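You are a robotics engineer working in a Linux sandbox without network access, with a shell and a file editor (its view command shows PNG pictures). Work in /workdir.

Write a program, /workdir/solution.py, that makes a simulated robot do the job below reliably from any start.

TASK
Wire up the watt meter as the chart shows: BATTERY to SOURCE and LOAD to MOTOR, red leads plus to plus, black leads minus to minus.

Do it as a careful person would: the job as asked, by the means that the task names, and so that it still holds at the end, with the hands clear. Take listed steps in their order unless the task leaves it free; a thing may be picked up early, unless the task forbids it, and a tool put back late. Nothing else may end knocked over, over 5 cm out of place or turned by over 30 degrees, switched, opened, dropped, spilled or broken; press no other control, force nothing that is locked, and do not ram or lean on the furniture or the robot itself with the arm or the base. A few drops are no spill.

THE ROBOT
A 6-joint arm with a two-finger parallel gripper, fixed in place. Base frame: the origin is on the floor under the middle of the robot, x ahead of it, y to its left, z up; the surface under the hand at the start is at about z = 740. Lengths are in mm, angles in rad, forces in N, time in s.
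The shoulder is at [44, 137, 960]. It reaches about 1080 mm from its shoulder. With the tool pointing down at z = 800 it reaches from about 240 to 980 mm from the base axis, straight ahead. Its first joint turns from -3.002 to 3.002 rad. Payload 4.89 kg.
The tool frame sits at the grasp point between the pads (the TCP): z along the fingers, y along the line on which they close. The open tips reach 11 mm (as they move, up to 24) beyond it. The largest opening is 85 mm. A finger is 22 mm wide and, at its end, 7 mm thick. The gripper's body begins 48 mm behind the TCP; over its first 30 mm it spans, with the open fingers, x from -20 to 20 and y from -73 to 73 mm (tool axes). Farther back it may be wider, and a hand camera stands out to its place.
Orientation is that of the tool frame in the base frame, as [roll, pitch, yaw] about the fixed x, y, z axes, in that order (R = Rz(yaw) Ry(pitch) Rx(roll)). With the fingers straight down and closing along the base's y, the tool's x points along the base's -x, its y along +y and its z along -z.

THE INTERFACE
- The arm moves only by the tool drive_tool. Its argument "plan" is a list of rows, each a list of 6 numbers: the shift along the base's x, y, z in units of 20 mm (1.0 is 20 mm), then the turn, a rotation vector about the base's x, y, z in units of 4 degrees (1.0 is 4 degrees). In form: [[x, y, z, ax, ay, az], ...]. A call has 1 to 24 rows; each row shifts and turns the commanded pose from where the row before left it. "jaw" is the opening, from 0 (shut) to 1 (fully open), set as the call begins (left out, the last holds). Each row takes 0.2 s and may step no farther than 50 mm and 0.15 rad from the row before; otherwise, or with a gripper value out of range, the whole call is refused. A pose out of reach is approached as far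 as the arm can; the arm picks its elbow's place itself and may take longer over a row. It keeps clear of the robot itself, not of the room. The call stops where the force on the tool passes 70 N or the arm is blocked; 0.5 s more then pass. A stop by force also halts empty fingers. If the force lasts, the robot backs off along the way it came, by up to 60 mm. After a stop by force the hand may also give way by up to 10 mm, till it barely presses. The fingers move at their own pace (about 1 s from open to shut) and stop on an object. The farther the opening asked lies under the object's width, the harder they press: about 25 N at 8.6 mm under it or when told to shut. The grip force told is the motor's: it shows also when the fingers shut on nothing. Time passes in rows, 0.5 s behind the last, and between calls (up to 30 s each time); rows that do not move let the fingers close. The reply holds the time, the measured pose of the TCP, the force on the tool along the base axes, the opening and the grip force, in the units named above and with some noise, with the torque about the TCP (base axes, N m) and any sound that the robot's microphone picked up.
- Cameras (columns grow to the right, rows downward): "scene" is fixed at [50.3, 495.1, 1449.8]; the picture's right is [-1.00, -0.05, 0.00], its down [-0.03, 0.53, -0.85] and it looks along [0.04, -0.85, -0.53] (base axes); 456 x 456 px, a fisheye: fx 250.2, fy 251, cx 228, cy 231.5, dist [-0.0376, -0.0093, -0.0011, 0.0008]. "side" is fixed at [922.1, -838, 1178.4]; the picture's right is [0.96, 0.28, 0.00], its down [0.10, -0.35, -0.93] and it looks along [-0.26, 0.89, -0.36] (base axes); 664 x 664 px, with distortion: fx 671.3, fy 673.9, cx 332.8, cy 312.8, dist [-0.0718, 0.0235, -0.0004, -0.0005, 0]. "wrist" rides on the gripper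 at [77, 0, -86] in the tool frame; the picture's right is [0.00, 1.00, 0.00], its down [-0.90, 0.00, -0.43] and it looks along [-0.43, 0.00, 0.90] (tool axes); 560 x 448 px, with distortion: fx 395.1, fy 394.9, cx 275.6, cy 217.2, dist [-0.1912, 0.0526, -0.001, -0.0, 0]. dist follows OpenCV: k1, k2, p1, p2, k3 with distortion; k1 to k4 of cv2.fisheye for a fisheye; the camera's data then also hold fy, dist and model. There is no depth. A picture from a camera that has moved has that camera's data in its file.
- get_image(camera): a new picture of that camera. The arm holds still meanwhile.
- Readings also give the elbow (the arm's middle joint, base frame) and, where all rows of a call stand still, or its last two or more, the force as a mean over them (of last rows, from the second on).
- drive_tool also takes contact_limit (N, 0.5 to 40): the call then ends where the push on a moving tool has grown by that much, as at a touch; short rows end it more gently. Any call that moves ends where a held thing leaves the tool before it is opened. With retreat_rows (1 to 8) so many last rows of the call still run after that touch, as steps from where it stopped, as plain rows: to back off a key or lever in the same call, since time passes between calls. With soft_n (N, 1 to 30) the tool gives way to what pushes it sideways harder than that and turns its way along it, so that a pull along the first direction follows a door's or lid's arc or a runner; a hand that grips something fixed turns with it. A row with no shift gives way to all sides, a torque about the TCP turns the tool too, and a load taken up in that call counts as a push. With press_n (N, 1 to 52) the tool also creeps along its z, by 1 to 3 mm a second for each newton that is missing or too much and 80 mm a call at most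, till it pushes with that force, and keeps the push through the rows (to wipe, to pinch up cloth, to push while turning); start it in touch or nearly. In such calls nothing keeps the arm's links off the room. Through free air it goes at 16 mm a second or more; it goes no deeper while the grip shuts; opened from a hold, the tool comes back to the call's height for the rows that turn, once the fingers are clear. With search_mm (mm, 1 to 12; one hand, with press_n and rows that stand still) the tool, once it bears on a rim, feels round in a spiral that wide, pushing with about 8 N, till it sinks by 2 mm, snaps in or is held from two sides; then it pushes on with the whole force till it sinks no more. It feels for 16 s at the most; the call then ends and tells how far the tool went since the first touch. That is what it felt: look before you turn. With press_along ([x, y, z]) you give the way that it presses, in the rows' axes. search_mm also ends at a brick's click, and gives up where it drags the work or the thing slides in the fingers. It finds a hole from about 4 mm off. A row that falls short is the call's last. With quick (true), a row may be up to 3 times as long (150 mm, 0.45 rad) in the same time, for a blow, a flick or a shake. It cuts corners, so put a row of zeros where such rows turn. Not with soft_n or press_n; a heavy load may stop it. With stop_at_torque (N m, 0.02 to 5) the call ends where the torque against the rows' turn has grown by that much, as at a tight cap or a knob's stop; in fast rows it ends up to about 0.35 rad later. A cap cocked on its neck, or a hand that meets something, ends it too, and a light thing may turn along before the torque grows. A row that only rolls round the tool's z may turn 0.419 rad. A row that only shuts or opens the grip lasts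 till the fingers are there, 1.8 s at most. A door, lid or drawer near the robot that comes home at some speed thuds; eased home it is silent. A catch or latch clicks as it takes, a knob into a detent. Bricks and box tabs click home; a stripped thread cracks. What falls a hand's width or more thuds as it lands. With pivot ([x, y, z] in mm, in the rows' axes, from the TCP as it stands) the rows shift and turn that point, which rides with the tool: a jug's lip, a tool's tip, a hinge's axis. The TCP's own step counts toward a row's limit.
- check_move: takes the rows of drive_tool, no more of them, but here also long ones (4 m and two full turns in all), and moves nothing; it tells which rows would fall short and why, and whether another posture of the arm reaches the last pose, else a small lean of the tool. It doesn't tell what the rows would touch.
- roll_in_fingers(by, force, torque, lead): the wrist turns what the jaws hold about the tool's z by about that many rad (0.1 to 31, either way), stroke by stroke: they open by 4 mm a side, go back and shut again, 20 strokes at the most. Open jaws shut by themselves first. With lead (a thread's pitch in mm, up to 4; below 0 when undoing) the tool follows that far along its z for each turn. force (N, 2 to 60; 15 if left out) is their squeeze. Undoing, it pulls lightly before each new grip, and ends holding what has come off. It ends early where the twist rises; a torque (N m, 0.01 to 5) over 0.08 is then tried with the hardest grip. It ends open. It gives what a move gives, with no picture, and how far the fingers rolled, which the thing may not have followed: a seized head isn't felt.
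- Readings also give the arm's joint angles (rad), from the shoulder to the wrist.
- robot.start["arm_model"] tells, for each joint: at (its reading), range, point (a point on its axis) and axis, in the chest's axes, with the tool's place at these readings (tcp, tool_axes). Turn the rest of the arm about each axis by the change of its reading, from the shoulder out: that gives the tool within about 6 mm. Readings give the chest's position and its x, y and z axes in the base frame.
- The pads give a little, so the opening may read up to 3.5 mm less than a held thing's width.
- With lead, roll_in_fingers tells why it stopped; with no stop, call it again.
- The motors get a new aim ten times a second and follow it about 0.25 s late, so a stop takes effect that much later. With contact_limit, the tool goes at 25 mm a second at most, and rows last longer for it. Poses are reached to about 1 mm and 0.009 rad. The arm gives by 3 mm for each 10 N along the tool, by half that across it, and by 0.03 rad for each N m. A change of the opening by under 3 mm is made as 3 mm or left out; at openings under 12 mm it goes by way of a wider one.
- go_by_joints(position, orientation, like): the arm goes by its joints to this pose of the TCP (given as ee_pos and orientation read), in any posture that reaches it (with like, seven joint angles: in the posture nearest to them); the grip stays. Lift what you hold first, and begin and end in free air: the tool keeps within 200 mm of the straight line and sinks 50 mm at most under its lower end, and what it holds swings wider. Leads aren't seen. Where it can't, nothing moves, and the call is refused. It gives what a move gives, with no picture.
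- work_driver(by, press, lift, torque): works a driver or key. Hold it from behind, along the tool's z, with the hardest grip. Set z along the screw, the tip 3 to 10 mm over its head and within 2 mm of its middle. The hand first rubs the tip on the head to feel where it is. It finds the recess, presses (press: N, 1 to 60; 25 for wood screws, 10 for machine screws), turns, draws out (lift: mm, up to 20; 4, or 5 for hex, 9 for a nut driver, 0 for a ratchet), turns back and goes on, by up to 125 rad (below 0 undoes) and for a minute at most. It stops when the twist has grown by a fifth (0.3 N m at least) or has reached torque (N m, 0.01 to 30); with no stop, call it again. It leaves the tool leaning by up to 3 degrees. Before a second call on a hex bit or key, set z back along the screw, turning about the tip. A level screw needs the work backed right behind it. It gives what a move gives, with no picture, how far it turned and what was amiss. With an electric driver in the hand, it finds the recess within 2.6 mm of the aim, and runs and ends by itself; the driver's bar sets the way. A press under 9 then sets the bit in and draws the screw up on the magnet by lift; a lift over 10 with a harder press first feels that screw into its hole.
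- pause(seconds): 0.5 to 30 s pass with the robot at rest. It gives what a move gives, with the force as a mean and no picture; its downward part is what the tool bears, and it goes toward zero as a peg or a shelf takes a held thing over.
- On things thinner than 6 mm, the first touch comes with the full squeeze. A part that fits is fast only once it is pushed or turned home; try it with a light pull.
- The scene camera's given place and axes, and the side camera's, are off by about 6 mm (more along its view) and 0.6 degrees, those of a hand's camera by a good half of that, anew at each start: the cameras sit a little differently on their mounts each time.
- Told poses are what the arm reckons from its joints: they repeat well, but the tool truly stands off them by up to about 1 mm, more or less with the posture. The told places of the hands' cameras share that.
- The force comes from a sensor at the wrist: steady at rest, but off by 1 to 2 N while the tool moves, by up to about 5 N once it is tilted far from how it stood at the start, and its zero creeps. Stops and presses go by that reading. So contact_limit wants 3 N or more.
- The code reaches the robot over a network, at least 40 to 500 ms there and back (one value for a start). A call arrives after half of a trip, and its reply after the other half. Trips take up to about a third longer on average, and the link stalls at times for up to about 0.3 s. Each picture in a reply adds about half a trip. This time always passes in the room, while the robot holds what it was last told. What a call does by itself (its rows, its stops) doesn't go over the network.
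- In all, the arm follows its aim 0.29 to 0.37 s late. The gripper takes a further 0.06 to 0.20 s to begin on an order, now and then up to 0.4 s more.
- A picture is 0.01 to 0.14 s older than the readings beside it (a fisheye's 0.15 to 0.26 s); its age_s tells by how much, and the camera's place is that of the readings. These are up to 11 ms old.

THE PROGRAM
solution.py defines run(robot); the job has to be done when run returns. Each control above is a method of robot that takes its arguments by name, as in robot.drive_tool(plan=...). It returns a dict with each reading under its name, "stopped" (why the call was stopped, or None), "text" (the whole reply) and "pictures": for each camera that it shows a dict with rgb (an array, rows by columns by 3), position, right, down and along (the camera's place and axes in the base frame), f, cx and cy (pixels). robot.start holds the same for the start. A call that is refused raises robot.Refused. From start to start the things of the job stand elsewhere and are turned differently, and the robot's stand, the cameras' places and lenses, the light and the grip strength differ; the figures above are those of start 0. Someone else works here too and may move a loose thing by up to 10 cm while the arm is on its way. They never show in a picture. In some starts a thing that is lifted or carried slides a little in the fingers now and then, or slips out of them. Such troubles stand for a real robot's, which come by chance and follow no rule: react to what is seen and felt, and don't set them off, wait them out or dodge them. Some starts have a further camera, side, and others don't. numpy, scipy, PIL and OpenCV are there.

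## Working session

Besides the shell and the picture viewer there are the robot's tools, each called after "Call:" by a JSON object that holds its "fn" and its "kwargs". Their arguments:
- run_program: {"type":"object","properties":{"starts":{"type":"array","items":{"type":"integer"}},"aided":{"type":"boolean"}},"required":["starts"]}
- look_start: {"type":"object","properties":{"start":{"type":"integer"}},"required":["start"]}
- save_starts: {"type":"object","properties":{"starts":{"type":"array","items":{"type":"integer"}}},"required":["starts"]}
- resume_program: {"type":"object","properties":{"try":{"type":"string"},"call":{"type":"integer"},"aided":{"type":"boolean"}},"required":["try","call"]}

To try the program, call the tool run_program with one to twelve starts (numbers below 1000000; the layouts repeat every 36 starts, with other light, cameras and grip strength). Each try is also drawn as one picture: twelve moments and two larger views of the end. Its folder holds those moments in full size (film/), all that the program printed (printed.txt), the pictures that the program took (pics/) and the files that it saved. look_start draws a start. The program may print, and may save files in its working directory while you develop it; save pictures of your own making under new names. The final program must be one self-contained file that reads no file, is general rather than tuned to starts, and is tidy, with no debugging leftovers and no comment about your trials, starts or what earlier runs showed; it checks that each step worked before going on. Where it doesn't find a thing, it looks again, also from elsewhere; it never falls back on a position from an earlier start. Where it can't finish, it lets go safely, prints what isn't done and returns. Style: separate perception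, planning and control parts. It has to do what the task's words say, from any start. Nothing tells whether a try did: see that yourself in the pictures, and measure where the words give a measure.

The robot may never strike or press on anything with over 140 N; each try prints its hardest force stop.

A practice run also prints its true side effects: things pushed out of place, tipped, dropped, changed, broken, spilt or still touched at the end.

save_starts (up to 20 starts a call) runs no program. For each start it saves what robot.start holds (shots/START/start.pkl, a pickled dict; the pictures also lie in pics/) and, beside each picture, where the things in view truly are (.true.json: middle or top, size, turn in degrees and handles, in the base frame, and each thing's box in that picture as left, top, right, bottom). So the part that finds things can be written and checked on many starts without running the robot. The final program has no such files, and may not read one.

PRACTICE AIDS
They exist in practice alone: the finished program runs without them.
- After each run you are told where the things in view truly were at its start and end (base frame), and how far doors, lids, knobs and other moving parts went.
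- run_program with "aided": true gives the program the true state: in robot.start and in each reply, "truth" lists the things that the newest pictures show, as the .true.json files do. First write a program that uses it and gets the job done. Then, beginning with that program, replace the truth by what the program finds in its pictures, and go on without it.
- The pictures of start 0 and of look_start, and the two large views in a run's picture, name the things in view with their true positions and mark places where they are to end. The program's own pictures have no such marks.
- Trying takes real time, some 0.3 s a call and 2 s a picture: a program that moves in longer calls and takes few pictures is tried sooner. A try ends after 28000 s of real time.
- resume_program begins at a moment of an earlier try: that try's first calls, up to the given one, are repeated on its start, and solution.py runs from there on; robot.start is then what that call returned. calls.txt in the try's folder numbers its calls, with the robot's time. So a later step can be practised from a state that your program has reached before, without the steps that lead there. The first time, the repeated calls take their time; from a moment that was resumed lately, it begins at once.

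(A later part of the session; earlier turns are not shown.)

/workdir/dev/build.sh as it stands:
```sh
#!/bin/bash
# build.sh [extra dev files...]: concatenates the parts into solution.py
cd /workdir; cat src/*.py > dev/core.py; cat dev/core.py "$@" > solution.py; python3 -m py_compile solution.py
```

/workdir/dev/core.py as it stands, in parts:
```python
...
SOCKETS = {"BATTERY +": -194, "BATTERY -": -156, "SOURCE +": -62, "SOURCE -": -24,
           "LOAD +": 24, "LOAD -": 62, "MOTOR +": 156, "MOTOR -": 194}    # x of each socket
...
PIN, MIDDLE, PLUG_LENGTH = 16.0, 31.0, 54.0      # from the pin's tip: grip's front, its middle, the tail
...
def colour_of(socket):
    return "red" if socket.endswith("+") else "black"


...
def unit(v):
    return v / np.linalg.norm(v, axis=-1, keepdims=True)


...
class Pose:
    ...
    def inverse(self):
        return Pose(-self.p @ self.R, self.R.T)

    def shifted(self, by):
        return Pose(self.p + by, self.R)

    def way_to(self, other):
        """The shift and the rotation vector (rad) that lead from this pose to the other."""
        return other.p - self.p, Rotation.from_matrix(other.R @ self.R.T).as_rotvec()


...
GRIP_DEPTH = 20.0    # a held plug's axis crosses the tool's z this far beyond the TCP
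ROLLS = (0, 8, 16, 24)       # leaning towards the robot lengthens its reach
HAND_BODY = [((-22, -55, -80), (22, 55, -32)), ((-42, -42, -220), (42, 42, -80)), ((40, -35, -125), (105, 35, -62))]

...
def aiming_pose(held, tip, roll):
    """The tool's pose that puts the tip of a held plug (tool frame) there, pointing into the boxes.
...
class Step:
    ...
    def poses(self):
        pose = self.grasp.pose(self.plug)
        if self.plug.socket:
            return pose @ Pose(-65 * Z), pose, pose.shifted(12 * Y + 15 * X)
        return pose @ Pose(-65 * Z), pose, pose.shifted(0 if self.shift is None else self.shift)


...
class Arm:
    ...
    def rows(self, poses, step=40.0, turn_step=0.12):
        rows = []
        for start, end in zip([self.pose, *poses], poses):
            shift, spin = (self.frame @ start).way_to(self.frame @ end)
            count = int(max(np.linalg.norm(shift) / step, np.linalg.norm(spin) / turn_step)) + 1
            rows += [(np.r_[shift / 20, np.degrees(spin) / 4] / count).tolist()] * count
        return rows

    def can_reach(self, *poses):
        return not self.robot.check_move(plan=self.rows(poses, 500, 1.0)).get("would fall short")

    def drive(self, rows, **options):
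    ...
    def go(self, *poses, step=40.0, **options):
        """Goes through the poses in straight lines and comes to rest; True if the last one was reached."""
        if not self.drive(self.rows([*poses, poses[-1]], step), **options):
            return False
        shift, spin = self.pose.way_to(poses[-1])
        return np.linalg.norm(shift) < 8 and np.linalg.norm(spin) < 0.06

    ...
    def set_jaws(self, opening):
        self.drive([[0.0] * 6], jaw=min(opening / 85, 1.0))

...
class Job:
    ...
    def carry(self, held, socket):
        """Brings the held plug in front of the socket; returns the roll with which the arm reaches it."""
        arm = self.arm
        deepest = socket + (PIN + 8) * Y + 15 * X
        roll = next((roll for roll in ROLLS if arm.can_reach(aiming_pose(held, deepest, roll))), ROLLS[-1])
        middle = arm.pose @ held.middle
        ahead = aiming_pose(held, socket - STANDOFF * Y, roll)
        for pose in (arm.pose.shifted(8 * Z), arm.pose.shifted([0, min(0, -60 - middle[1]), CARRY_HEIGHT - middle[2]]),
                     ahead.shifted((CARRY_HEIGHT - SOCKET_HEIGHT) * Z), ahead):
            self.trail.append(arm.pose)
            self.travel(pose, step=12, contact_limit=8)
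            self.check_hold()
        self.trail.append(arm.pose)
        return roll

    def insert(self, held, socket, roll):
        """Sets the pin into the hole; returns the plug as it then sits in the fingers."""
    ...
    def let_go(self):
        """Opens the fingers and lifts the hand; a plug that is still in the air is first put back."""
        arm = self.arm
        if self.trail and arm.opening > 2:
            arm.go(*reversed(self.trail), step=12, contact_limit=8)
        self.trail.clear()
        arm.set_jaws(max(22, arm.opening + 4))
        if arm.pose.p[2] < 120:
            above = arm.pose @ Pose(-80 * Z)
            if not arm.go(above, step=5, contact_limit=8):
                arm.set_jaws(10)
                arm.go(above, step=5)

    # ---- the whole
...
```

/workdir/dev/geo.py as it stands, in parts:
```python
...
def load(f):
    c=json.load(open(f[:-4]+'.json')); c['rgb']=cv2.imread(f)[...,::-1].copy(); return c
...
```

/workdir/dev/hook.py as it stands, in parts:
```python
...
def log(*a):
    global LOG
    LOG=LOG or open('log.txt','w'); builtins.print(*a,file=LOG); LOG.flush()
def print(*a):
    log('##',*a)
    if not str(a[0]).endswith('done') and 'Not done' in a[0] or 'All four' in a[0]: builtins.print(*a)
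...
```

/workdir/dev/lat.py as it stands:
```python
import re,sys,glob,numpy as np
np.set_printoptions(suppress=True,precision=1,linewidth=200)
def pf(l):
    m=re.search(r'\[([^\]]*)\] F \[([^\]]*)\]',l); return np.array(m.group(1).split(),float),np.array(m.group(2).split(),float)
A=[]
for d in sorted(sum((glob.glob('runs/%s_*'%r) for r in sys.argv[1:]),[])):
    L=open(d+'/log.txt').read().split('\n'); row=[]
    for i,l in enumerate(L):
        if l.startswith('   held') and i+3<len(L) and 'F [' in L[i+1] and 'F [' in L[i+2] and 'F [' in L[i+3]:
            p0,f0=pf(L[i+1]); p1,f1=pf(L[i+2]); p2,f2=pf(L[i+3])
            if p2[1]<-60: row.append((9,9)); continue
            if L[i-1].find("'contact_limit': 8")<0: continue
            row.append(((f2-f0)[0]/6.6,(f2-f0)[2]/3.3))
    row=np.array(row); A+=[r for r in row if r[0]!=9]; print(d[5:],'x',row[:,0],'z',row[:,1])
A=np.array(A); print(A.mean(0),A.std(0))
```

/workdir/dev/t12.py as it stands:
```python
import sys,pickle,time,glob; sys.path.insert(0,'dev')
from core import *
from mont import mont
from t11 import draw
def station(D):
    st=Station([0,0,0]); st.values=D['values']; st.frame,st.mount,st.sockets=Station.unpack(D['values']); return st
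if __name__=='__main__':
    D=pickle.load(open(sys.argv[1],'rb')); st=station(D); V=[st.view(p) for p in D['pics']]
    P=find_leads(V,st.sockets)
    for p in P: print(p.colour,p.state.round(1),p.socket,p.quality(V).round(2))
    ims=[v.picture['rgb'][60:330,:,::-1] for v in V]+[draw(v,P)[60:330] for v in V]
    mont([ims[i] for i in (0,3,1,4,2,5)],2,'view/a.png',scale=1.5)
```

Call:
{"fn": "run_program", "kwargs": {"starts": [4,5,6,7,8,9,10,11,12,13,14,15], "aided": true}}

```text
start 4: the program ran to its end; ended at 423 s after 256 calls; force stops 0; side effects: none; picture: runs/015_start4/film.png
truly, at the start (base frame, mm): red test lead middle [575.0, -39.0, 743.0]; red banana plug middle [637.0, 21.0, 746.0], turned -67.0 degrees; red banana plug middle [661.0, -36.0, 746.0], turned -67.0 degrees; black test lead middle [682.0, -208.0, 743.0]; black banana plug middle [704.0, -124.0, 746.0], turned -35.0 degrees; black banana plug middle [754.0, -160.0, 746.0], turned -35.0 degrees; red test lead middle [803.0, -273.0, 743.0]; red banana plug middle [796.0, -187.0, 746.0], turned -17.0 degrees; red banana plug middle [855.0, -205.0, 746.0], turned -17.0 degrees; black test lead middle [867.0, -340.0, 743.0]; black banana plug middle [908.0, -264.0, 746.0], turned -49.0 degrees; black banana plug middle [948.0, -311.0, 746.0], turned -49.0 degrees
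truly, at the end (base frame, mm): red test lead middle [687.0, -67.0, 769.0]; red banana plug middle [692.0, 32.0, 778.0], turned -45.0 degrees; red banana plug middle [785.0, -61.0, 778.0], turned -45.0 degrees; black test lead middle [714.0, -95.0, 767.0]; black banana plug middle [718.0, 5.0, 778.0], turned -45.0 degrees; black banana plug middle [812.0, -88.0, 778.0], turned -45.0 degrees; red test lead middle [842.0, -221.0, 767.0]; red banana plug middle [846.0, -122.0, 778.0], turned -45.0 degrees; red banana plug middle [939.0, -215.0, 778.0], turned -45.0 degrees; black test lead middle [865.0, -247.0, 770.0]; black banana plug middle [873.0, -149.0, 778.0], turned -45.0 degrees; black banana plug middle [965.0, -242.0, 778.0], turned -45.0 degrees; wiring chart middle [957.0, 24.0, 873.0], turned -45.0 degrees; wing rib middle [917.0, -440.0, 758.0], turned -45.0 degrees; wing rib middle [945.0, -459.0, 758.0], turned -45.0 degrees; rib holder middle [944.0, -484.0, 746.0], turned -45.0 degrees
All four leads are plugged in as the chart shows.

start 5: the program ran to its end; ended at 531 s after 310 calls; force stops 0; side effects: none; picture: runs/015_start5/film.png
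truly, at the start (base frame, mm): red test lead middle [621.0, -86.0, 743.0]; red banana plug middle [650.0, -5.0, 746.0], turned -41.0 degrees; red banana plug middle [696.0, -45.0, 746.0], turned -41.0 degrees; black test lead middle [709.0, -159.0, 743.0]; black banana plug middle [760.0, -90.0, 746.0], turned -58.0 degrees; black banana plug middle [793.0, -142.0, 746.0], turned -58.0 degrees; red test lead middle [772.0, -294.0, 743.0]; red banana plug middle [801.0, -213.0, 746.0], turned -41.0 degrees; red banana plug middle [848.0, -254.0, 746.0], turned -41.0 degrees; black test lead middle [875.0, -379.0, 743.0]; black banana plug middle [883.0, -293.0, 746.0], turned -26.0 degrees; black banana plug middle [939.0, -321.0, 746.0], turned -26.0 degrees; leaflet middle [621.0, 353.0, 873.0], turned -45.0 degrees; copper stator middle [576.0, 117.0, 751.0], turned -45.0 degrees; large motor bell middle [488.0, 35.0, 756.0], turned -45.0 degrees; brass nut middle [403.0, 78.0, 747.0], turned -45.0 degrees
truly, at the end (base frame, mm): red test lead middle [723.0, -103.0, 769.0]; red banana plug middle [726.0, -3.0, 778.0], turned -45.0 degrees; red banana plug middle [820.0, -96.0, 778.0], turned -45.0 degrees; black test lead middle [747.0, -128.0, 766.0]; black banana plug middle [753.0, -30.0, 778.0], turned -45.0 degrees; black banana plug middle [847.0, -123.0, 778.0], turned -45.0 degrees; red test lead middle [877.0, -256.0, 767.0]; red banana plug middle [881.0, -157.0, 778.0], turned -45.0 degrees; red banana plug middle [974.0, -250.0, 778.0], turned -45.0 degrees; black test lead middle [901.0, -282.0, 768.0]; black banana plug middle [908.0, -184.0, 778.0], turned -45.0 degrees; black banana plug middle [1001.0, -277.0, 778.0], turned -45.0 degrees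; large motor bell middle [488.0, 35.0, 756.0], turned -45.0 degrees; copper stator middle [576.0, 117.0, 751.0], turned -45.0 degrees; wiring chart middle [993.0, -12.0, 873.0], turned -45.0 degrees; brass nut middle [403.0, 78.0, 747.0], turned -45.0 degrees
All four leads are plugged in as the chart shows.

start 6: the program ran to its end; ended at 468 s after 269 calls; force stops 0; side effects: none; picture: runs/015_start6/film.png
truly, at the start (base frame, mm): red test lead middle [606.0, -20.0, 743.0]; red banana plug middle [635.0, 62.0, 746.0], turned -41.0 degrees; red banana plug middle [682.0, 21.0, 746.0], turned -41.0 degrees; black test lead middle [683.0, -80.0, 743.0]; black banana plug middle [734.0, -11.0, 746.0], turned -57.0 degrees; black banana plug middle [768.0, -63.0, 746.0], turned -57.0 degrees; red test lead middle [837.0, -178.0, 743.0]; red banana plug middle [820.0, -93.0, 746.0], turned -9.0 degrees; red banana plug middle [881.0, -105.0, 746.0], turned -11.0 degrees; black test lead middle [872.0, -216.0, 744.0]; black banana plug middle [928.0, -150.0, 746.0], turned -61.0 degrees; black banana plug middle [957.0, -204.0, 746.0], turned -61.0 degrees; brass nut middle [403.0, 219.0, 747.0], turned -45.0 degrees; large motor bell middle [488.0, 177.0, 756.0], turned -45.0 degrees; burnt stator middle [339.0, 297.0, 751.0], turned -45.0 degrees; copper stator middle [576.0, 258.0, 751.0], turned -45.0 degrees
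truly, at the end (base frame, mm): red test lead middle [723.0, 38.0, 768.0]; red banana plug middle [727.0, 138.0, 778.0], turned -45.0 degrees; red banana plug middle [820.0, 45.0, 778.0], turned -45.0 degrees; black test lead middle [747.0, 14.0, 767.0]; black banana plug middle [754.0, 112.0, 778.0], turned -45.0 degrees; black banana plug middle [847.0, 18.0, 778.0], turned -45.0 degrees; red test lead middle [875.0, -113.0, 768.0]; red banana plug middle [881.0, -16.0, 778.0], turned -45.0 degrees; red banana plug middle [974.0, -109.0, 778.0], turned -45.0 degrees; black test lead middle [901.0, -141.0, 769.0]; black banana plug middle [908.0, -42.0, 778.0], turned -45.0 degrees; black banana plug middle [1001.0, -136.0, 778.0], turned -45.0 degrees; large motor bell middle [488.0, 177.0, 756.0], turned -45.0 degrees; copper stator middle [576.0, 258.0, 751.0], turned -45.0 degrees; wiring chart middle [993.0, 130.0, 873.0], turned -45.0 degrees; brass nut middle [403.0, 219.0, 747.0], turned -45.0 degrees
All four leads are plugged in as the chart shows.

start 7: the program ran to its end; ended at 479 s after 256 calls; force stops 0; side effects: none; picture: runs/015_start7/film.png
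truly, at the start (base frame, mm): red test lead middle [554.0, -72.0, 743.0]; red banana plug middle [606.0, -4.0, 746.0], turned -58.0 degrees; red banana plug middle [638.0, -56.0, 746.0], turned -58.0 degrees; black test lead middle [656.0, -191.0, 743.0]; black banana plug middle [686.0, -110.0, 746.0], turned -41.0 degrees; black banana plug middle [732.0, -151.0, 746.0], turned -41.0 degrees; red test lead middle [773.0, -265.0, 743.0]; red banana plug middle [810.0, -187.0, 746.0], turned -47.0 degrees; red banana plug middle [852.0, -233.0, 746.0], turned -47.0 degrees; black test lead middle [796.0, -338.0, 743.0]; black banana plug middle [862.0, -282.0, 746.0], turned -71.0 degrees; black banana plug middle [882.0, -341.0, 746.0], turned -71.0 degrees; large motor bell middle [453.0, 71.0, 756.0], turned -45.0 degrees; copper stator middle [541.0, 152.0, 751.0], turned -45.0 degrees; brass nut middle [368.0, 113.0, 747.0], turned -45.0 degrees; leaflet middle [586.0, 388.0, 873.0], turned -45.0 degrees
truly, at the end (base frame, mm): red test lead middle [687.0, -68.0, 769.0]; red banana plug middle [691.0, 32.0, 778.0], turned -45.0 degrees; red banana plug middle [785.0, -61.0, 778.0], turned -45.0 degrees; black test lead middle [712.0, -92.0, 767.0]; black banana plug middle [718.0, 5.0, 778.0], turned -45.0 degrees; black banana plug middle [812.0, -88.0, 778.0], turned -45.0 degrees; red test lead middle [840.0, -219.0, 767.0]; red banana plug middle [845.0, -122.0, 778.0], turned -45.0 degrees; red banana plug middle [939.0, -215.0, 778.0], turned -45.0 degrees; black test lead middle [866.0, -247.0, 769.0]; black banana plug middle [873.0, -149.0, 778.0], turned -45.0 degrees; black banana plug middle [966.0, -242.0, 778.0], turned -45.0 degrees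; large motor bell middle [453.0, 71.0, 756.0], turned -45.0 degrees; copper stator middle [541.0, 152.0, 751.0], turned -45.0 degrees; wiring chart middle [957.0, 24.0, 873.0], turned -45.0 degrees; brass nut middle [368.0, 113.0, 747.0], turned -45.0 degrees
All four leads are plugged in as the chart shows.

start 8: the program ran to its end; ended at 491 s after 264 calls; force stops 0; side effects: none; picture: runs/015_start8/film.png
truly, at the start (base frame, mm): red test lead middle [628.0, -114.0, 744.0]; red banana plug middle [610.0, -30.0, 746.0], turned -9.0 degrees; red banana plug middle [672.0, -39.0, 746.0], turned -10.0 degrees; black test lead middle [647.0, -155.0, 743.0]; black banana plug middle [712.0, -98.0, 746.0], turned -70.0 degrees; black banana plug middle [734.0, -157.0, 746.0], turned -70.0 degrees; red test lead middle [772.0, -285.0, 743.0]; red banana plug middle [795.0, -202.0, 746.0], turned -37.0 degrees; red banana plug middle [845.0, -239.0, 746.0], turned -37.0 degrees; black test lead middle [868.0, -360.0, 743.0]; black banana plug middle [888.0, -276.0, 746.0], turned -34.0 degrees; black banana plug middle [939.0, -310.0, 746.0], turned -34.0 degrees; large motor bell middle [453.0, 71.0, 756.0], turned -45.0 degrees; copper stator middle [541.0, 152.0, 751.0], turned -45.0 degrees; brass nut middle [368.0, 113.0, 747.0], turned -45.0 degrees; wiring chart middle [957.0, 24.0, 873.0], turned -45.0 degrees
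truly, at the end (base frame, mm): red test lead middle [687.0, -67.0, 769.0]; red banana plug middle [692.0, 32.0, 778.0], turned -45.0 degrees; red banana plug middle [785.0, -61.0, 778.0], turned -45.0 degrees; black test lead middle [713.0, -79.0, 764.0]; black banana plug middle [718.0, 6.0, 778.0], turned -45.0 degrees; black banana plug middle [812.0, -88.0, 778.0], turned -46.0 degrees; red test lead middle [839.0, -219.0, 767.0]; red banana plug middle [846.0, -122.0, 778.0], turned -45.0 degrees; red banana plug middle [939.0, -215.0, 778.0], turned -45.0 degrees; black test lead middle [866.0, -247.0, 768.0]; black banana plug middle [873.0, -149.0, 778.0], turned -45.0 degrees; black banana plug middle [966.0, -242.0, 778.0], turned -45.0 degrees; large motor bell middle [453.0, 71.0, 756.0], turned -45.0 degrees; copper stator middle [541.0, 152.0, 751.0], turned -45.0 degrees; wiring chart middle [957.0, 24.0, 873.0], turned -45.0 degrees; brass nut middle [368.0, 113.0, 747.0], turned -45.0 degrees
All four leads are plugged in as the chart shows.

start 9: the program ran to its end; ended at 619 s after 289 calls; force stops 0; side effects: none; picture: runs/015_start9/film.png
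truly, at the start (base frame, mm): red test lead middle [630.0, -118.0, 743.0]; red banana plug middle [614.0, -34.0, 746.0], turned -11.0 degrees; red banana plug middle [675.0, -45.0, 746.0], turned -11.0 degrees; black test lead middle [652.0, -212.0, 743.0]; black banana plug middle [678.0, -129.0, 746.0], turned -38.0 degrees; black banana plug middle [727.0, -168.0, 746.0], turned -38.0 degrees; red test lead middle [761.0, -258.0, 743.0]; red banana plug middle [784.0, -176.0, 746.0], turned -37.0 degrees; red banana plug middle [834.0, -213.0, 746.0], turned -37.0 degrees; black test lead middle [770.0, -382.0, 743.0]; black banana plug middle [795.0, -299.0, 746.0], turned -37.0 degrees; black banana plug middle [844.0, -337.0, 746.0], turned -37.0 degrees
truly, at the end (base frame, mm): red test lead middle [688.0, -67.0, 767.0]; red banana plug middle [692.0, 32.0, 778.0], turned -45.0 degrees; red banana plug middle [785.0, -61.0, 778.0], turned -45.0 degrees; black test lead middle [713.0, -94.0, 769.0]; black banana plug middle [718.0, 6.0, 778.0], turned -45.0 degrees; black banana plug middle [811.0, -88.0, 778.0], turned -45.0 degrees; red test lead middle [842.0, -221.0, 768.0]; red banana plug middle [846.0, -122.0, 778.0], turned -45.0 degrees; red banana plug middle [939.0, -215.0, 778.0], turned -45.0 degrees; black test lead middle [865.0, -247.0, 768.0]; black banana plug middle [872.0, -149.0, 778.0], turned -45.0 degrees; black banana plug middle [966.0, -242.0, 778.0], turned -45.0 degrees; wiring chart middle [957.0, 24.0, 873.0], turned -45.0 degrees; wing rib middle [917.0, -440.0, 758.0], turned -45.0 degrees; wing rib middle [945.0, -459.0, 758.0], turned -45.0 degrees; rib holder middle [944.0, -484.0, 746.0], turned -45.0 degrees
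All four leads are plugged in as the chart shows.

start 10: the program ran to its end; ended at 470 s after 256 calls; force stops 0; side effects: none; picture: runs/015_start10/film.png
truly, at the start (base frame, mm): red test lead middle [575.0, -46.0, 743.0]; red banana plug middle [605.0, 35.0, 746.0], turned -41.0 degrees; red banana plug middle [651.0, -6.0, 746.0], turned -41.0 degrees; black test lead middle [672.0, -111.0, 743.0]; black banana plug middle [745.0, -65.0, 746.0], turned -79.0 degrees; black banana plug middle [757.0, -125.0, 746.0], turned -79.0 degrees; red test lead middle [745.0, -201.0, 743.0]; red banana plug middle [813.0, -148.0, 746.0], turned -73.0 degrees; red banana plug middle [831.0, -208.0, 746.0], turned -73.0 degrees; black test lead middle [820.0, -314.0, 743.0]; black banana plug middle [861.0, -238.0, 746.0], turned -49.0 degrees; black banana plug middle [901.0, -284.0, 746.0], turned -49.0 degrees
truly, at the end (base frame, mm): red test lead middle [686.0, -67.0, 769.0]; red banana plug middle [691.0, 32.0, 778.0], turned -45.0 degrees; red banana plug middle [785.0, -61.0, 778.0], turned -46.0 degrees; black test lead middle [717.0, -85.0, 758.0]; black banana plug middle [718.0, 5.0, 778.0], turned -45.0 degrees; black banana plug middle [811.0, -88.0, 778.0], turned -45.0 degrees; red test lead middle [841.0, -221.0, 769.0]; red banana plug middle [846.0, -122.0, 778.0], turned -45.0 degrees; red banana plug middle [939.0, -215.0, 778.0], turned -45.0 degrees; black test lead middle [868.0, -248.0, 767.0]; black banana plug middle [873.0, -149.0, 778.0], turned -45.0 degrees; black banana plug middle [966.0, -242.0, 778.0], turned -45.0 degrees; large motor bell middle [453.0, 71.0, 756.0], turned -45.0 degrees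; copper stator middle [541.0, 152.0, 751.0], turned -45.0 degrees; wiring chart middle [957.0, 24.0, 873.0], turned -45.0 degrees; brass nut middle [368.0, 113.0, 747.0], turned -45.0 degrees
All four leads are plugged in as the chart shows.

start 11: the program ran to its end; ended at 436 s after 260 calls; force stops 0; side effects: none; picture: runs/015_start11/film.png
truly, at the start (base frame, mm): red test lead middle [554.0, -25.0, 743.0]; red banana plug middle [611.0, 40.0, 746.0], turned -63.0 degrees; red banana plug middle [639.0, -15.0, 746.0], turned -63.0 degrees; black test lead middle [629.0, -178.0, 743.0]; black banana plug middle [688.0, -115.0, 746.0], turned -64.0 degrees; black banana plug middle [715.0, -171.0, 746.0], turned -64.0 degrees; red test lead middle [739.0, -246.0, 743.0]; red banana plug middle [777.0, -168.0, 746.0], turned -48.0 degrees; red banana plug middle [819.0, -214.0, 746.0], turned -48.0 degrees; black test lead middle [831.0, -323.0, 743.0]; black banana plug middle [882.0, -254.0, 746.0], turned -57.0 degrees; black banana plug middle [915.0, -306.0, 746.0], turned -57.0 degrees; leaflet middle [586.0, 388.0, 873.0], turned -45.0 degrees; copper stator middle [541.0, 152.0, 751.0], turned -45.0 degrees; large motor bell middle [453.0, 71.0, 756.0], turned -45.0 degrees; brass nut middle [368.0, 113.0, 747.0], turned -45.0 degrees
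truly, at the end (base frame, mm): red test lead middle [687.0, -67.0, 768.0]; red banana plug middle [691.0, 32.0, 778.0], turned -45.0 degrees; red banana plug middle [785.0, -61.0, 778.0], turned -45.0 degrees; black test lead middle [712.0, -92.0, 766.0]; black banana plug middle [718.0, 5.0, 778.0], turned -45.0 degrees; black banana plug middle [811.0, -88.0, 778.0], turned -45.0 degrees; red test lead middle [839.0, -219.0, 768.0]; red banana plug middle [845.0, -122.0, 778.0], turned -45.0 degrees; red banana plug middle [939.0, -215.0, 778.0], turned -45.0 degrees; black test lead middle [866.0, -247.0, 769.0]; black banana plug middle [873.0, -149.0, 778.0], turned -45.0 degrees; black banana plug middle [966.0, -242.0, 778.0], turned -45.0 degrees; large motor bell middle [453.0, 71.0, 756.0], turned -45.0 degrees; copper stator middle [541.0, 152.0, 751.0], turned -45.0 degrees; wiring chart middle [957.0, 24.0, 873.0], turned -45.0 degrees; brass nut middle [368.0, 113.0, 747.0], turned -45.0 degrees
All four leads are plugged in as the chart shows.

start 12: the program ran to its end; ended at 422 s after 257 calls; force stops 0; side effects: none; picture: runs/015_start12/film.png
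truly, at the start (base frame, mm): red test lead middle [265.0, -408.0, 743.0]; red banana plug middle [348.0, -430.0, 746.0], turned -126.0 degrees; red banana plug middle [312.0, -480.0, 746.0], turned -126.0 degrees; black test lead middle [303.0, -530.0, 743.0]; black banana plug middle [388.0, -515.0, 746.0], turned -101.0 degrees; black banana plug middle [376.0, -576.0, 746.0], turned -101.0 degrees; red test lead middle [302.0, -632.0, 743.0]; red banana plug middle [388.0, -624.0, 746.0], turned -106.0 degrees; red banana plug middle [371.0, -683.0, 746.0], turned -106.0 degrees; black test lead middle [249.0, -773.0, 743.0]; black banana plug middle [329.0, -740.0, 746.0], turned -89.0 degrees; black banana plug middle [330.0, -802.0, 746.0], turned -89.0 degrees; large motor bell middle [320.0, -220.0, 756.0], turned -90.0 degrees
truly, at the end (base frame, mm): red test lead middle [389.0, -483.0, 768.0]; red banana plug middle [462.0, -416.0, 778.0], turned -90.0 degrees; red banana plug middle [462.0, -548.0, 778.0], turned -90.0 degrees; black test lead middle [389.0, -518.0, 766.0]; black banana plug middle [462.0, -454.0, 778.0], turned -90.0 degrees; black banana plug middle [462.0, -586.0, 778.0], turned -90.0 degrees; red test lead middle [389.0, -701.0, 767.0]; red banana plug middle [462.0, -634.0, 778.0], turned -90.0 degrees; red banana plug middle [462.0, -766.0, 778.0], turned -90.0 degrees; black test lead middle [388.0, -736.0, 768.0]; black banana plug middle [462.0, -672.0, 778.0], turned -90.0 degrees; black banana plug middle [462.0, -804.0, 778.0], turned -90.0 degrees; wiring chart middle [644.0, -610.0, 873.0], turned -90.0 degrees; wing rib middle [288.0, -909.0, 758.0], turned -90.0 degrees; wing rib middle [294.0, -943.0, 758.0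], turned -90.0 degrees; rib holder middle [275.0, -960.0, 746.0], turned -90.0 degrees
All four leads are plugged in as the chart shows.

start 13: the program ran to its end; ended at 479 s after 288 calls; force stops 0; side effects: none; picture: runs/015_start13/film.png
truly, at the start (base frame, mm): red test lead middle [592.0, -143.0, 743.0]; red banana plug middle [579.0, -58.0, 746.0], turned -13.0 degrees; red banana plug middle [640.0, -71.0, 746.0], turned -13.0 degrees; black test lead middle [663.0, -207.0, 743.0]; black banana plug middle [706.0, -132.0, 746.0], turned -51.0 degrees; black banana plug middle [745.0, -180.0, 746.0], turned -51.0 degrees; red test lead middle [779.0, -220.0, 743.0]; red banana plug middle [821.0, -145.0, 746.0], turned -51.0 degrees; red banana plug middle [861.0, -193.0, 746.0], turned -50.0 degrees; black test lead middle [884.0, -344.0, 743.0]; black banana plug middle [889.0, -258.0, 746.0], turned -24.0 degrees; black banana plug middle [945.0, -283.0, 746.0], turned -24.0 degrees; large motor bell middle [453.0, 71.0, 756.0], turned -45.0 degrees; copper stator middle [541.0, 152.0, 751.0], turned -45.0 degrees; brass nut middle [368.0, 113.0, 747.0], turned -45.0 degrees; leaflet middle [586.0, 388.0, 873.0], turned -45.0 degrees
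truly, at the end (base frame, mm): red test lead middle [688.0, -67.0, 768.0]; red banana plug middle [692.0, 32.0, 778.0], turned -45.0 degrees; red banana plug middle [785.0, -61.0, 778.0], turned -45.0 degrees; black test lead middle [712.0, -92.0, 766.0]; black banana plug middle [718.0, 5.0, 778.0], turned -45.0 degrees; black banana plug middle [811.0, -88.0, 778.0], turned -45.0 degrees; red test lead middle [842.0, -221.0, 767.0]; red banana plug middle [846.0, -122.0, 778.0], turned -45.0 degrees; red banana plug middle [939.0, -215.0, 778.0], turned -45.0 degrees; black test lead middle [866.0, -246.0, 768.0]; black banana plug middle [873.0, -149.0, 778.0], turned -45.0 degrees; black banana plug middle [966.0, -242.0, 778.0], turned -45.0 degrees; large motor bell middle [453.0, 71.0, 756.0], turned -45.0 degrees; copper stator middle [541.0, 152.0, 751.0], turned -45.0 degrees; wiring chart middle [957.0, 24.0, 873.0], turned -45.0 degrees; brass nut middle [368.0, 113.0, 747.0], turned -45.0 degrees
All four leads are plugged in as the chart shows.

start 14: the program ran to its end; ended at 567 s after 287 calls; force stops 0; side effects: none; picture: runs/015_start14/film.png
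truly, at the start (base frame, mm): red test lead middle [622.0, -183.0, 743.0]; red banana plug middle [657.0, -105.0, 746.0], turned -46.0 degrees; red banana plug middle [701.0, -149.0, 746.0], turned -46.0 degrees; black test lead middle [643.0, -94.0, 743.0]; black banana plug middle [692.0, -22.0, 746.0], turned -55.0 degrees; black banana plug middle [727.0, -73.0, 746.0], turned -55.0 degrees; red test lead middle [758.0, -293.0, 743.0]; red banana plug middle [788.0, -212.0, 746.0], turned -42.0 degrees; red banana plug middle [834.0, -254.0, 746.0], turned -42.0 degrees; black test lead middle [875.0, -324.0, 743.0]; black banana plug middle [923.0, -252.0, 746.0], turned -54.0 degrees; black banana plug middle [959.0, -303.0, 746.0], turned -54.0 degrees
truly, at the end (base frame, mm): red test lead middle [690.0, -69.0, 767.0]; red banana plug middle [691.0, 32.0, 778.0], turned -45.0 degrees; red banana plug middle [784.0, -62.0, 778.0], turned -45.0 degrees; black test lead middle [708.0, -83.0, 767.0]; black banana plug middle [718.0, 6.0, 778.0], turned -45.0 degrees; black banana plug middle [811.0, -88.0, 778.0], turned -45.0 degrees; red test lead middle [839.0, -219.0, 769.0]; red banana plug middle [846.0, -122.0, 778.0], turned -45.0 degrees; red banana plug middle [939.0, -215.0, 778.0], turned -45.0 degrees; black test lead middle [866.0, -246.0, 767.0]; black banana plug middle [872.0, -149.0, 778.0], turned -45.0 degrees; black banana plug middle [966.0, -242.0, 778.0], turned -45.0 degrees; large motor bell middle [453.0, 71.0, 756.0], turned -45.0 degrees; copper stator middle [541.0, 152.0, 751.0], turned -45.0 degrees; wiring chart middle [957.0, 24.0, 873.0], turned -45.0 degrees; brass nut middle [368.0, 113.0, 747.0], turned -45.0 degrees
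All four leads are plugged in as the chart shows.

start 15: the program ran to its end; ended at 418 s after 255 calls; force stops 0; side effects: none; picture: runs/015_start15/film.png
truly, at the start (base frame, mm): red test lead middle [292.0, -373.0, 743.0]; red banana plug middle [376.0, -389.0, 746.0], turned -122.0 degrees; red banana plug middle [344.0, -441.0, 746.0], turned -122.0 degrees; black test lead middle [331.0, -529.0, 743.0]; black banana plug middle [410.0, -493.0, 746.0], turned -87.0 degrees; black banana plug middle [414.0, -555.0, 746.0], turned -87.0 degrees; red test lead middle [263.0, -650.0, 743.0]; red banana plug middle [338.0, -609.0, 746.0], turned -83.0 degrees; red banana plug middle [346.0, -670.0, 746.0], turned -83.0 degrees; black test lead middle [346.0, -684.0, 743.0]; black banana plug middle [427.0, -654.0, 746.0], turned -91.0 degrees; black banana plug middle [427.0, -716.0, 746.0], turned -91.0 degrees; leaflet middle [639.0, -90.0, 873.0], turned -90.0 degrees; copper stator middle [440.0, -225.0, 751.0], turned -90.0 degrees; large motor bell middle [320.0, -220.0, 756.0], turned -90.0 degrees
truly, at the end (base frame, mm): red test lead middle [388.0, -484.0, 769.0]; red banana plug middle [461.0, -416.0, 778.0], turned -90.0 degrees; red banana plug middle [462.0, -548.0, 778.0], turned -90.0 degrees; black test lead middle [388.0, -518.0, 766.0]; black banana plug middle [461.0, -454.0, 778.0], turned -90.0 degrees; black banana plug middle [461.0, -586.0, 778.0], turned -90.0 degrees; red test lead middle [389.0, -701.0, 768.0]; red banana plug middle [461.0, -634.0, 778.0], turned -90.0 degrees; red banana plug middle [462.0, -766.0, 778.0], turned -90.0 degrees; black test lead middle [390.0, -736.0,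 764.0]; black banana plug middle [462.0, -672.0, 778.0], turned -90.0 degrees; black banana plug middle [462.0, -804.0, 778.0], turned -90.0 degrees; wiring chart middle [644.0, -610.0, 873.0], turned -90.0 degrees; wing rib middle [288.0, -909.0, 758.0], turned -90.0 degrees; wing rib middle [294.0, -943.0, 758.0], turned -90.0 degrees; rib holder middle [275.0, -960.0, 746.0], turned -90.0 degrees
All four leads are plugged in as the chart shows.
```

```bash
cd /workdir && python3 dev/ev.py 015; python3 dev/lat.py 015 | tail -1
```

```text
015_start4 PAIRS OK depth 17.4..18.2 | steps 8 minroom -0.6 covered 0 | grip 26 presnap [16, 14, 15, 16, 15, 16, 16, 14] maxF 16.4 wig 0 drags 0 looks 8 | short 0
015_start5 PAIRS OK depth 15.3..16.1 | steps 10 minroom 4.7 covered 2 | grip 39 presnap [14, 16, 14, 14, 14, 15, 14, 15] maxF 15.5 wig 0 drags 2 looks 8 | short 0
015_start6 PAIRS OK depth 17.7..18.6 | steps 8 minroom 1.9 covered 0 | grip 30 presnap [6, 11, 14, 13, 13, 6, 15, 14] maxF 20.1 wig 12 drags 0 looks 8 | short 0
015_start7 PAIRS OK depth 17.4..18.1 | steps 8 minroom 5.5 covered 0 | grip 31 presnap [13, 14, 14, 13, 15, 14, 13, 13] maxF 15.1 wig 0 drags 0 looks 8 | short 0
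015_start8 PAIRS OK depth 18.4..18.5 | steps 8 minroom 2.3 covered 0 | grip 41 presnap [14, 15, 14, 15, 21, 14, 15, 15] maxF 21.2 wig 7 drags 0 looks 8 | short 0
015_start9 PAIRS OK depth 17.0..17.8 | steps 9 minroom 16.5 covered 1 | grip 42 presnap [13, 18, 14, 8, 13, 11, 13, 15] maxF 19.7 wig 2 drags 1 looks 8 | short 0
015_start10 PAIRS OK depth 18.2..19.4 | steps 8 minroom 2.9 covered 0 | grip 36 presnap [13, 13, 12, 13, 14, 16, 13, 15] maxF 15.7 wig 0 drags 0 looks 8 | short 0
015_start11 PAIRS OK depth 16.8..17.6 | steps 8 minroom 1.0 covered 0 | grip 27 presnap [13, 13, 14, 15, 15, 12, 13, 15] maxF 15.3 wig 0 drags 0 looks 9 | short 0
015_start12 PAIRS OK depth 17.7..18.2 | steps 8 minroom 8.6 covered 0 | grip 23 presnap [14, 13, 12, 14, 14, 14, 14, 17] maxF 17.3 wig 0 drags 0 looks 8 | short 0
015_start13 PAIRS OK depth 17.5..19.1 | steps 10 minroom 5.0 covered 1 | grip 44 presnap [14, 14, 15, 16, 14, 15, 15, 16] maxF 15.8 wig 0 drags 1 looks 8 | short 0
       ## MOTOR -: a pose is out of reach
015_start14 PAIRS OK depth 18.1..19.6 | steps 10 minroom -1.2 covered 1 | grip 32 presnap [12, 12, 15, 12, 15, 13, 14, 13] maxF 15.1 wig 0 drags 2 looks 8 | short 0
015_start15 PAIRS OK depth 16.2..17.4 | steps 8 minroom 3.3 covered 0 | grip 37 presnap [14, 16, 14, 13, 16, 13, 16, 14] maxF 16.4 wig 0 drags 0 looks 8 | short 0
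[-0.1 -0.1] [0.2 0.5]
```

```bash
cd /workdir && grep -B9 -A8 "out of reach" runs/015_start13/log.txt | cut -c1-200; ls runs/015_start13; head -c 1500 runs/015_start13/calls.txt; cat runs/015_start13/printed.txt
```

```text
   c187 t 317.7 [-194.6  -22.2   58.2] F [ 0.  -8.9  1.9] w 11.8 43.8   snap
   c188 t 318.7 [-194.6  -22.3   58.1] F [ 0.6 -1.1 -0.9] w 11.8 43.9   
## BATTERY +: done
   c189 t 319.8 [-194.6  -22.3   58.1] F [ 0.4 -0.4 -0.4] w 22.4 0.0 {'jaw': 0.25882352941176473}  
SURVEY 7 call 196 cpu 1.7 8 plugs; seated [('B+', 15.0, 0.97), ('S+', 15.2, 0.98), ('L+', 15.5, 0.98), ('M+', 15.5, 0.97), ('B-', 16.3, 0.72), ('S-', 16.0, 0.76)] unpaired 0
   plan cpu 0.7 180
STEP b[211.3 -58.    5.   20.6  -0.6] -> MOTOR - (33, 24, -3, 0.0) cost 15.0 room 20.4 covered False call 199
   c200 t 335.3 [212.2 -73.8  89.9] F [-0.5  0.4  0.3] w 24.3 0.0 {'jaw': 0.2823529411764706}  
   c202 t 336.5 [212.2 -73.8  89.8] F [-0.   0.3 -0.4] w 24.3 0.0   
## MOTOR -: a pose is out of reach
   c203 t 337.6 [212.2 -73.8  89.8] F [-0.1  0.3 -0.4] w 28.5 0.1 {'jaw': 0.33294117647058824}  
   c204 t 339.9 [211.2 -80.4 121.5] F [ 0.5 -0.2 -0.2] w 28.5 0.0 {'contact_limit': 8}  
   c205 t 341.2 [211.2 -80.4 121.5] F [0.4 0.4 0. ] w 10.3 0.1 {'jaw': 0.11764705882352941}  
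SURVEY 8 call 212 cpu 1.8 8 plugs; seated [('B+', 15.0, 0.97), ('S+', 15.2, 0.98), ('L+', 15.2, 0.98), ('M+', 15.0, 0.97), ('B-', 15.8, 0.73), ('S-', 15.8, 0.76)] unpaired 0
   plan cpu 0.8 180
STEP b[153.4 -80.8   5.5  21.2  -0.6] -> DRAG [ 12.7 -32.6  -0. ] (75, 20, 0.0, 0.0) cost 16.6 room 22.1 covered True call 213
   c214 t 354.9 [ 173.8 -136.    89.6] F [ 0.4  0.3 -0.1] w 19.8 0.0 {'jaw': 0.23529411764705882}  
   c215 t 356.0 [ 174.1 -134.2   80. ] F [ 0.  -0.1  0. ] w 19.8 0.0   
calls.txt
film
film.png
h01.pkl
h02.pkl
h03.pkl
h04.pkl
h05.pkl
h06.pkl
h07.pkl
h08.pkl
log.txt
pics
printed.txt
s01.pkl
s02.pkl
s03.pkl
s04.pkl
s05.pkl
s06.pkl
s07.pkl
s08.pkl
s09.pkl
s10.pkl
s11.pkl
solution.py
1 3.0 s drive_tool
2 3.3 s get_image
3 5.5 s drive_tool
4 5.7 s get_image
5 8.2 s drive_tool
6 8.3 s get_image
7 11.4 s drive_tool
8 11.6 s get_image
9 13.9 s drive_tool
10 14.0 s get_image
11 16.3 s drive_tool
12 16.4 s get_image
13 19.8 s drive_tool
14 19.9 s get_image
15 22.6 s drive_tool
16 22.7 s get_image
17 24.5 s drive_tool
18 24.6 s get_image
19 26.4 s drive_tool
20 26.5 s get_image
21 32.0 s check_move
22 34.3 s drive_tool
23 34.5 s get_image
24 35.7 s drive_tool
25 38.7 s drive_tool
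26 41.5 s drive_tool
27 42.8 s drive_tool
28 42.9 s check_move
29 44.2 s drive_tool
30 46.9 s drive_tool
31 51.6 s drive_tool
32 53.4 s drive_tool
33 53.5 s get_image
34 56.8 s drive_tool
35 60.5 s drive_tool
36 61.6 s drive_tool
37 62.9 s drive_tool
38 64.0 s drive_tool
39 65.1 s drive_tool
40 66.3 s drive_tool
41 67.2 s drive_tool
42 68.3 s drive_tool
43 72.7 s drive_tool
44 74.6 s drive_tool
45 74.7 s get_image
46 76.5 s drive_tool
47 76.6 s get_image
48 78.4 s drive_tool
49 78.5 s get_image
50 83.2 s check_move
51 86.4 s drive_tool
52 86.5 s get_image
53 87.7 s drive_tool
54 90.6 s drive_tool
55 93.5 s drive_tool
56 95.1 s drive_tool
57 95.2 s check_move
58 96.4 s drive_tool
59 99.2 s drive_tool
60 102.4 s drive_tool
61 104.2 s drive_tool
62 104.3 s get_image
63 107.6 s drive_tool
64 111.1 s drive_tool
65 112.2 s drive_tool
66 113.3 s drive_tool
67 114.5 s drive_tool
68 115.6 s drive_tool
69 116.7 s drive_tool
70 117.6 s drive_tool
71 118.8 s drive_tool
72 123.1 s drive_tool
73 125.All four leads are plugged in as the chart shows.
```

```bash
cd /workdir && python3 - <<'E'
def sub(f,a,b):
    s=open(f).read(); assert s.count(a)==1,(f,a,s.count(a)); open(f,'w').write(s.replace(a,b))
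sub('src/50_arm.py','''    def can_reach(self, *poses):
        return not self.robot.check_move(plan=self.rows(poses, 500, 1.0)).get("would fall short")
''','''    def can_reach(self, *poses, margin=10.0):
        base = self.frame.inverse.p
        farther = [pose.shifted(margin * unit((pose.p - base) * (1, 1, 0))) for pose in poses]
        return not self.robot.check_move(plan=self.rows(farther, 500, 1.0)).get("would fall short")
''')
sub('src/40_plan.py','''        pose = self.grasp.pose(self.plug)
        if self.plug.socket:
            return pose @ Pose(-65 * Z), pose, pose.shifted(12 * Y + 15 * X)
        return pose @ Pose(-65 * Z), pose, pose.shifted(0 if self.shift is None else self.shift)
''','''        """Above the grasp, the grasp itself, and where a drag ends."""
        pose = self.grasp.pose(self.plug)
        return pose @ Pose(-HOVER * Z), pose, pose.shifted(0 if self.shift is None else self.shift)
''')
sub('src/40_plan.py','''ROLLS = (0, 8, 16, 24)       # leaning towards the robot lengthens its reach
''','''HOVER = 65.0         # how far above a grasp the hand comes in and leaves
ROLLS = (0, 8, 16, 24)    # leaning towards the robot lengthens its reach
''')
sub('src/60_job.py','''        deepest = socket + (PIN + 8) * Y + 15 * X
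        roll = next((roll for roll in ROLLS if arm.can_reach(aiming_pose(held, deepest, roll))), ROLLS[-1])
''','''        ends = {roll: aiming_pose(held, socket + PIN * Y, roll) for roll in ROLLS}
        roll = next((roll for roll, end in ends.items() if arm.can_reach(end, end @ Pose(-HOVER * Z))), ROLLS[-1])
''')
sub('src/60_job.py','''        if arm.pose.p[2] < 120:
            above = arm.pose @ Pose(-80 * Z)
            if not arm.go(above, step=5, contact_limit=8):
                arm.set_jaws(10)
                arm.go(above, step=5)
''','''        above = arm.pose @ Pose(np.clip(arm.pose.p[2] - 125, -HOVER, 0) * Z)
        arm.go(above, step=5, contact_limit=8)
        if arm.reading["stopped"]:
            arm.set_jaws(16)    # slips a cable off the knuckles
            arm.go(above, step=5, contact_limit=20)
''')
E
cat > dev/moved.py <<'E'
import sys,pickle,glob; sys.path.insert(0,'dev')
from core import *
from t12 import station
import json
np.set_printoptions(suppress=True,precision=0,linewidth=200)
for d in sorted(sum((glob.glob('runs/%s_*'%r) for r in sys.argv[1:]),[])):
    n=int(d.split('start')[1])%36
    T0=[np.array(t['centre']) for t in json.load(open(f'shots/{n}/pics/000_scene.true.json'))['things'] if 'plug' in t['name']]
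    prev=np.array(T0); out=[]
    for f in sorted(glob.glob(d+'/s[0-9]*.pkl')):
        D=pickle.load(open(f,'rb'))
        if not D['truth']: break
        T=np.array([t['centre'] for t in D['truth'] if 'plug' in t['name']])
        if len(T)==8 and len(prev)==8:
            m=np.linalg.norm(T-prev,axis=1).reshape(4,2).max(1); out.append('/'.join('%d'%x for x in sorted(m)[::-1] if x>8) or '-')
        else: out.append('?')
        prev=T
    print(d[5:],*out)
E
dev/build.sh dev/hook.py; python3 dev/moved.py 014 015
```

```text
014_start0 - 118 82 129 85 87 50 154 23 29 148 147
014_start1 - 117 87 136 92 87 72 48 83
014_start2 - 118 82 142 96 127 87 107 55 154
014_start20 - 106 76 162/38 97/55 130 75 52 151 54 111
014_start28 - 47/15 80/56 124 109 82 100 84 53 156
014_start3 - 103 80 152 109 152 127 179 121
015_start10 - 148 98 81 74 112 74 83 83
015_start11 - 127 124 156 96 111 88 88 83
015_start12 - 101 89 127 86 153 127 164 107
015_start13 - 141 113 87 72 148 141 - 31 140 76
015_start14 - 124 124 49 119 80 111 53 150 9 86
015_start15 - 50/13 90/62 71 67 87 123 162 94
015_start4 - 124 86 130 81 90 86 97 91
015_start5 - 68 67 137 93 130 102 31 36 147 90
015_start6 - 114 88 128 112 143 118 103 80
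015_start7 - 123 102 150 99 138 128 80 85
015_start8 - 131 88 119/70 103/31 140 102 100 90
015_start9 - 109/26 90 115 104 157 138 120 58 162
```

```bash
cd /workdir && cat > dev/inject.py <<'E'

# ---------------- fault injection ----------------
RNG=[None]; FAULT=[None]; LEFT=[4]
_plug_in=Job.plug_in
def plug_in(s,step):
    if RNG[0] is None: RNG[0]=np.random.default_rng(int(s.robot.start['pictures']['wrist']['f']*10))
    r=RNG[0]; FAULT[0]=None
    if LEFT[0] and not step.plug.socket and r.random()<0.55:
        FAULT[0]=r.choice(['shallow','drop','drop','wrong']); LEFT[0]-=1
        if FAULT[0]=='wrong':
            taken={p.socket for p in LAST[0]}; ps=step.plug.partner.socket
            c=[n for n in SOCKETS if colour_of(n)==step.plug.colour and n not in taken and n!=step.socket and (not ps or abs(SOCKETS[n]-SOCKETS[ps])<150)]
            if c: step.socket=str(r.choice(c))
        log('## FAULT',FAULT[0],step.socket)
    return _plug_in(s,step)
Job.plug_in=plug_in
_ph=Job.push_home
def push_home(s,*a):
    if FAULT[0]=='shallow': return
    return _ph(s,*a)
Job.push_home=push_home
_tr=Job.travel
def travel(s,*poses,**o):
    if FAULT[0]=='drop' and len(s.trail)==3:
        a=s.arm.pose; sh,sp=a.way_to(poses[0]); k=RNG[0].uniform(0.2,1)
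        _tr(s,Pose(a.p+k*sh,Rotation.from_rotvec(k*sp).as_matrix()@a.R),**o); s.arm.set_jaws(24); s.arm.set_jaws(0); FAULT[0]=None; return
    return _tr(s,*poses,**o)
Job.travel=travel
E
dev/build.sh dev/hook.py dev/inject.py
```

```text
(no output)
```

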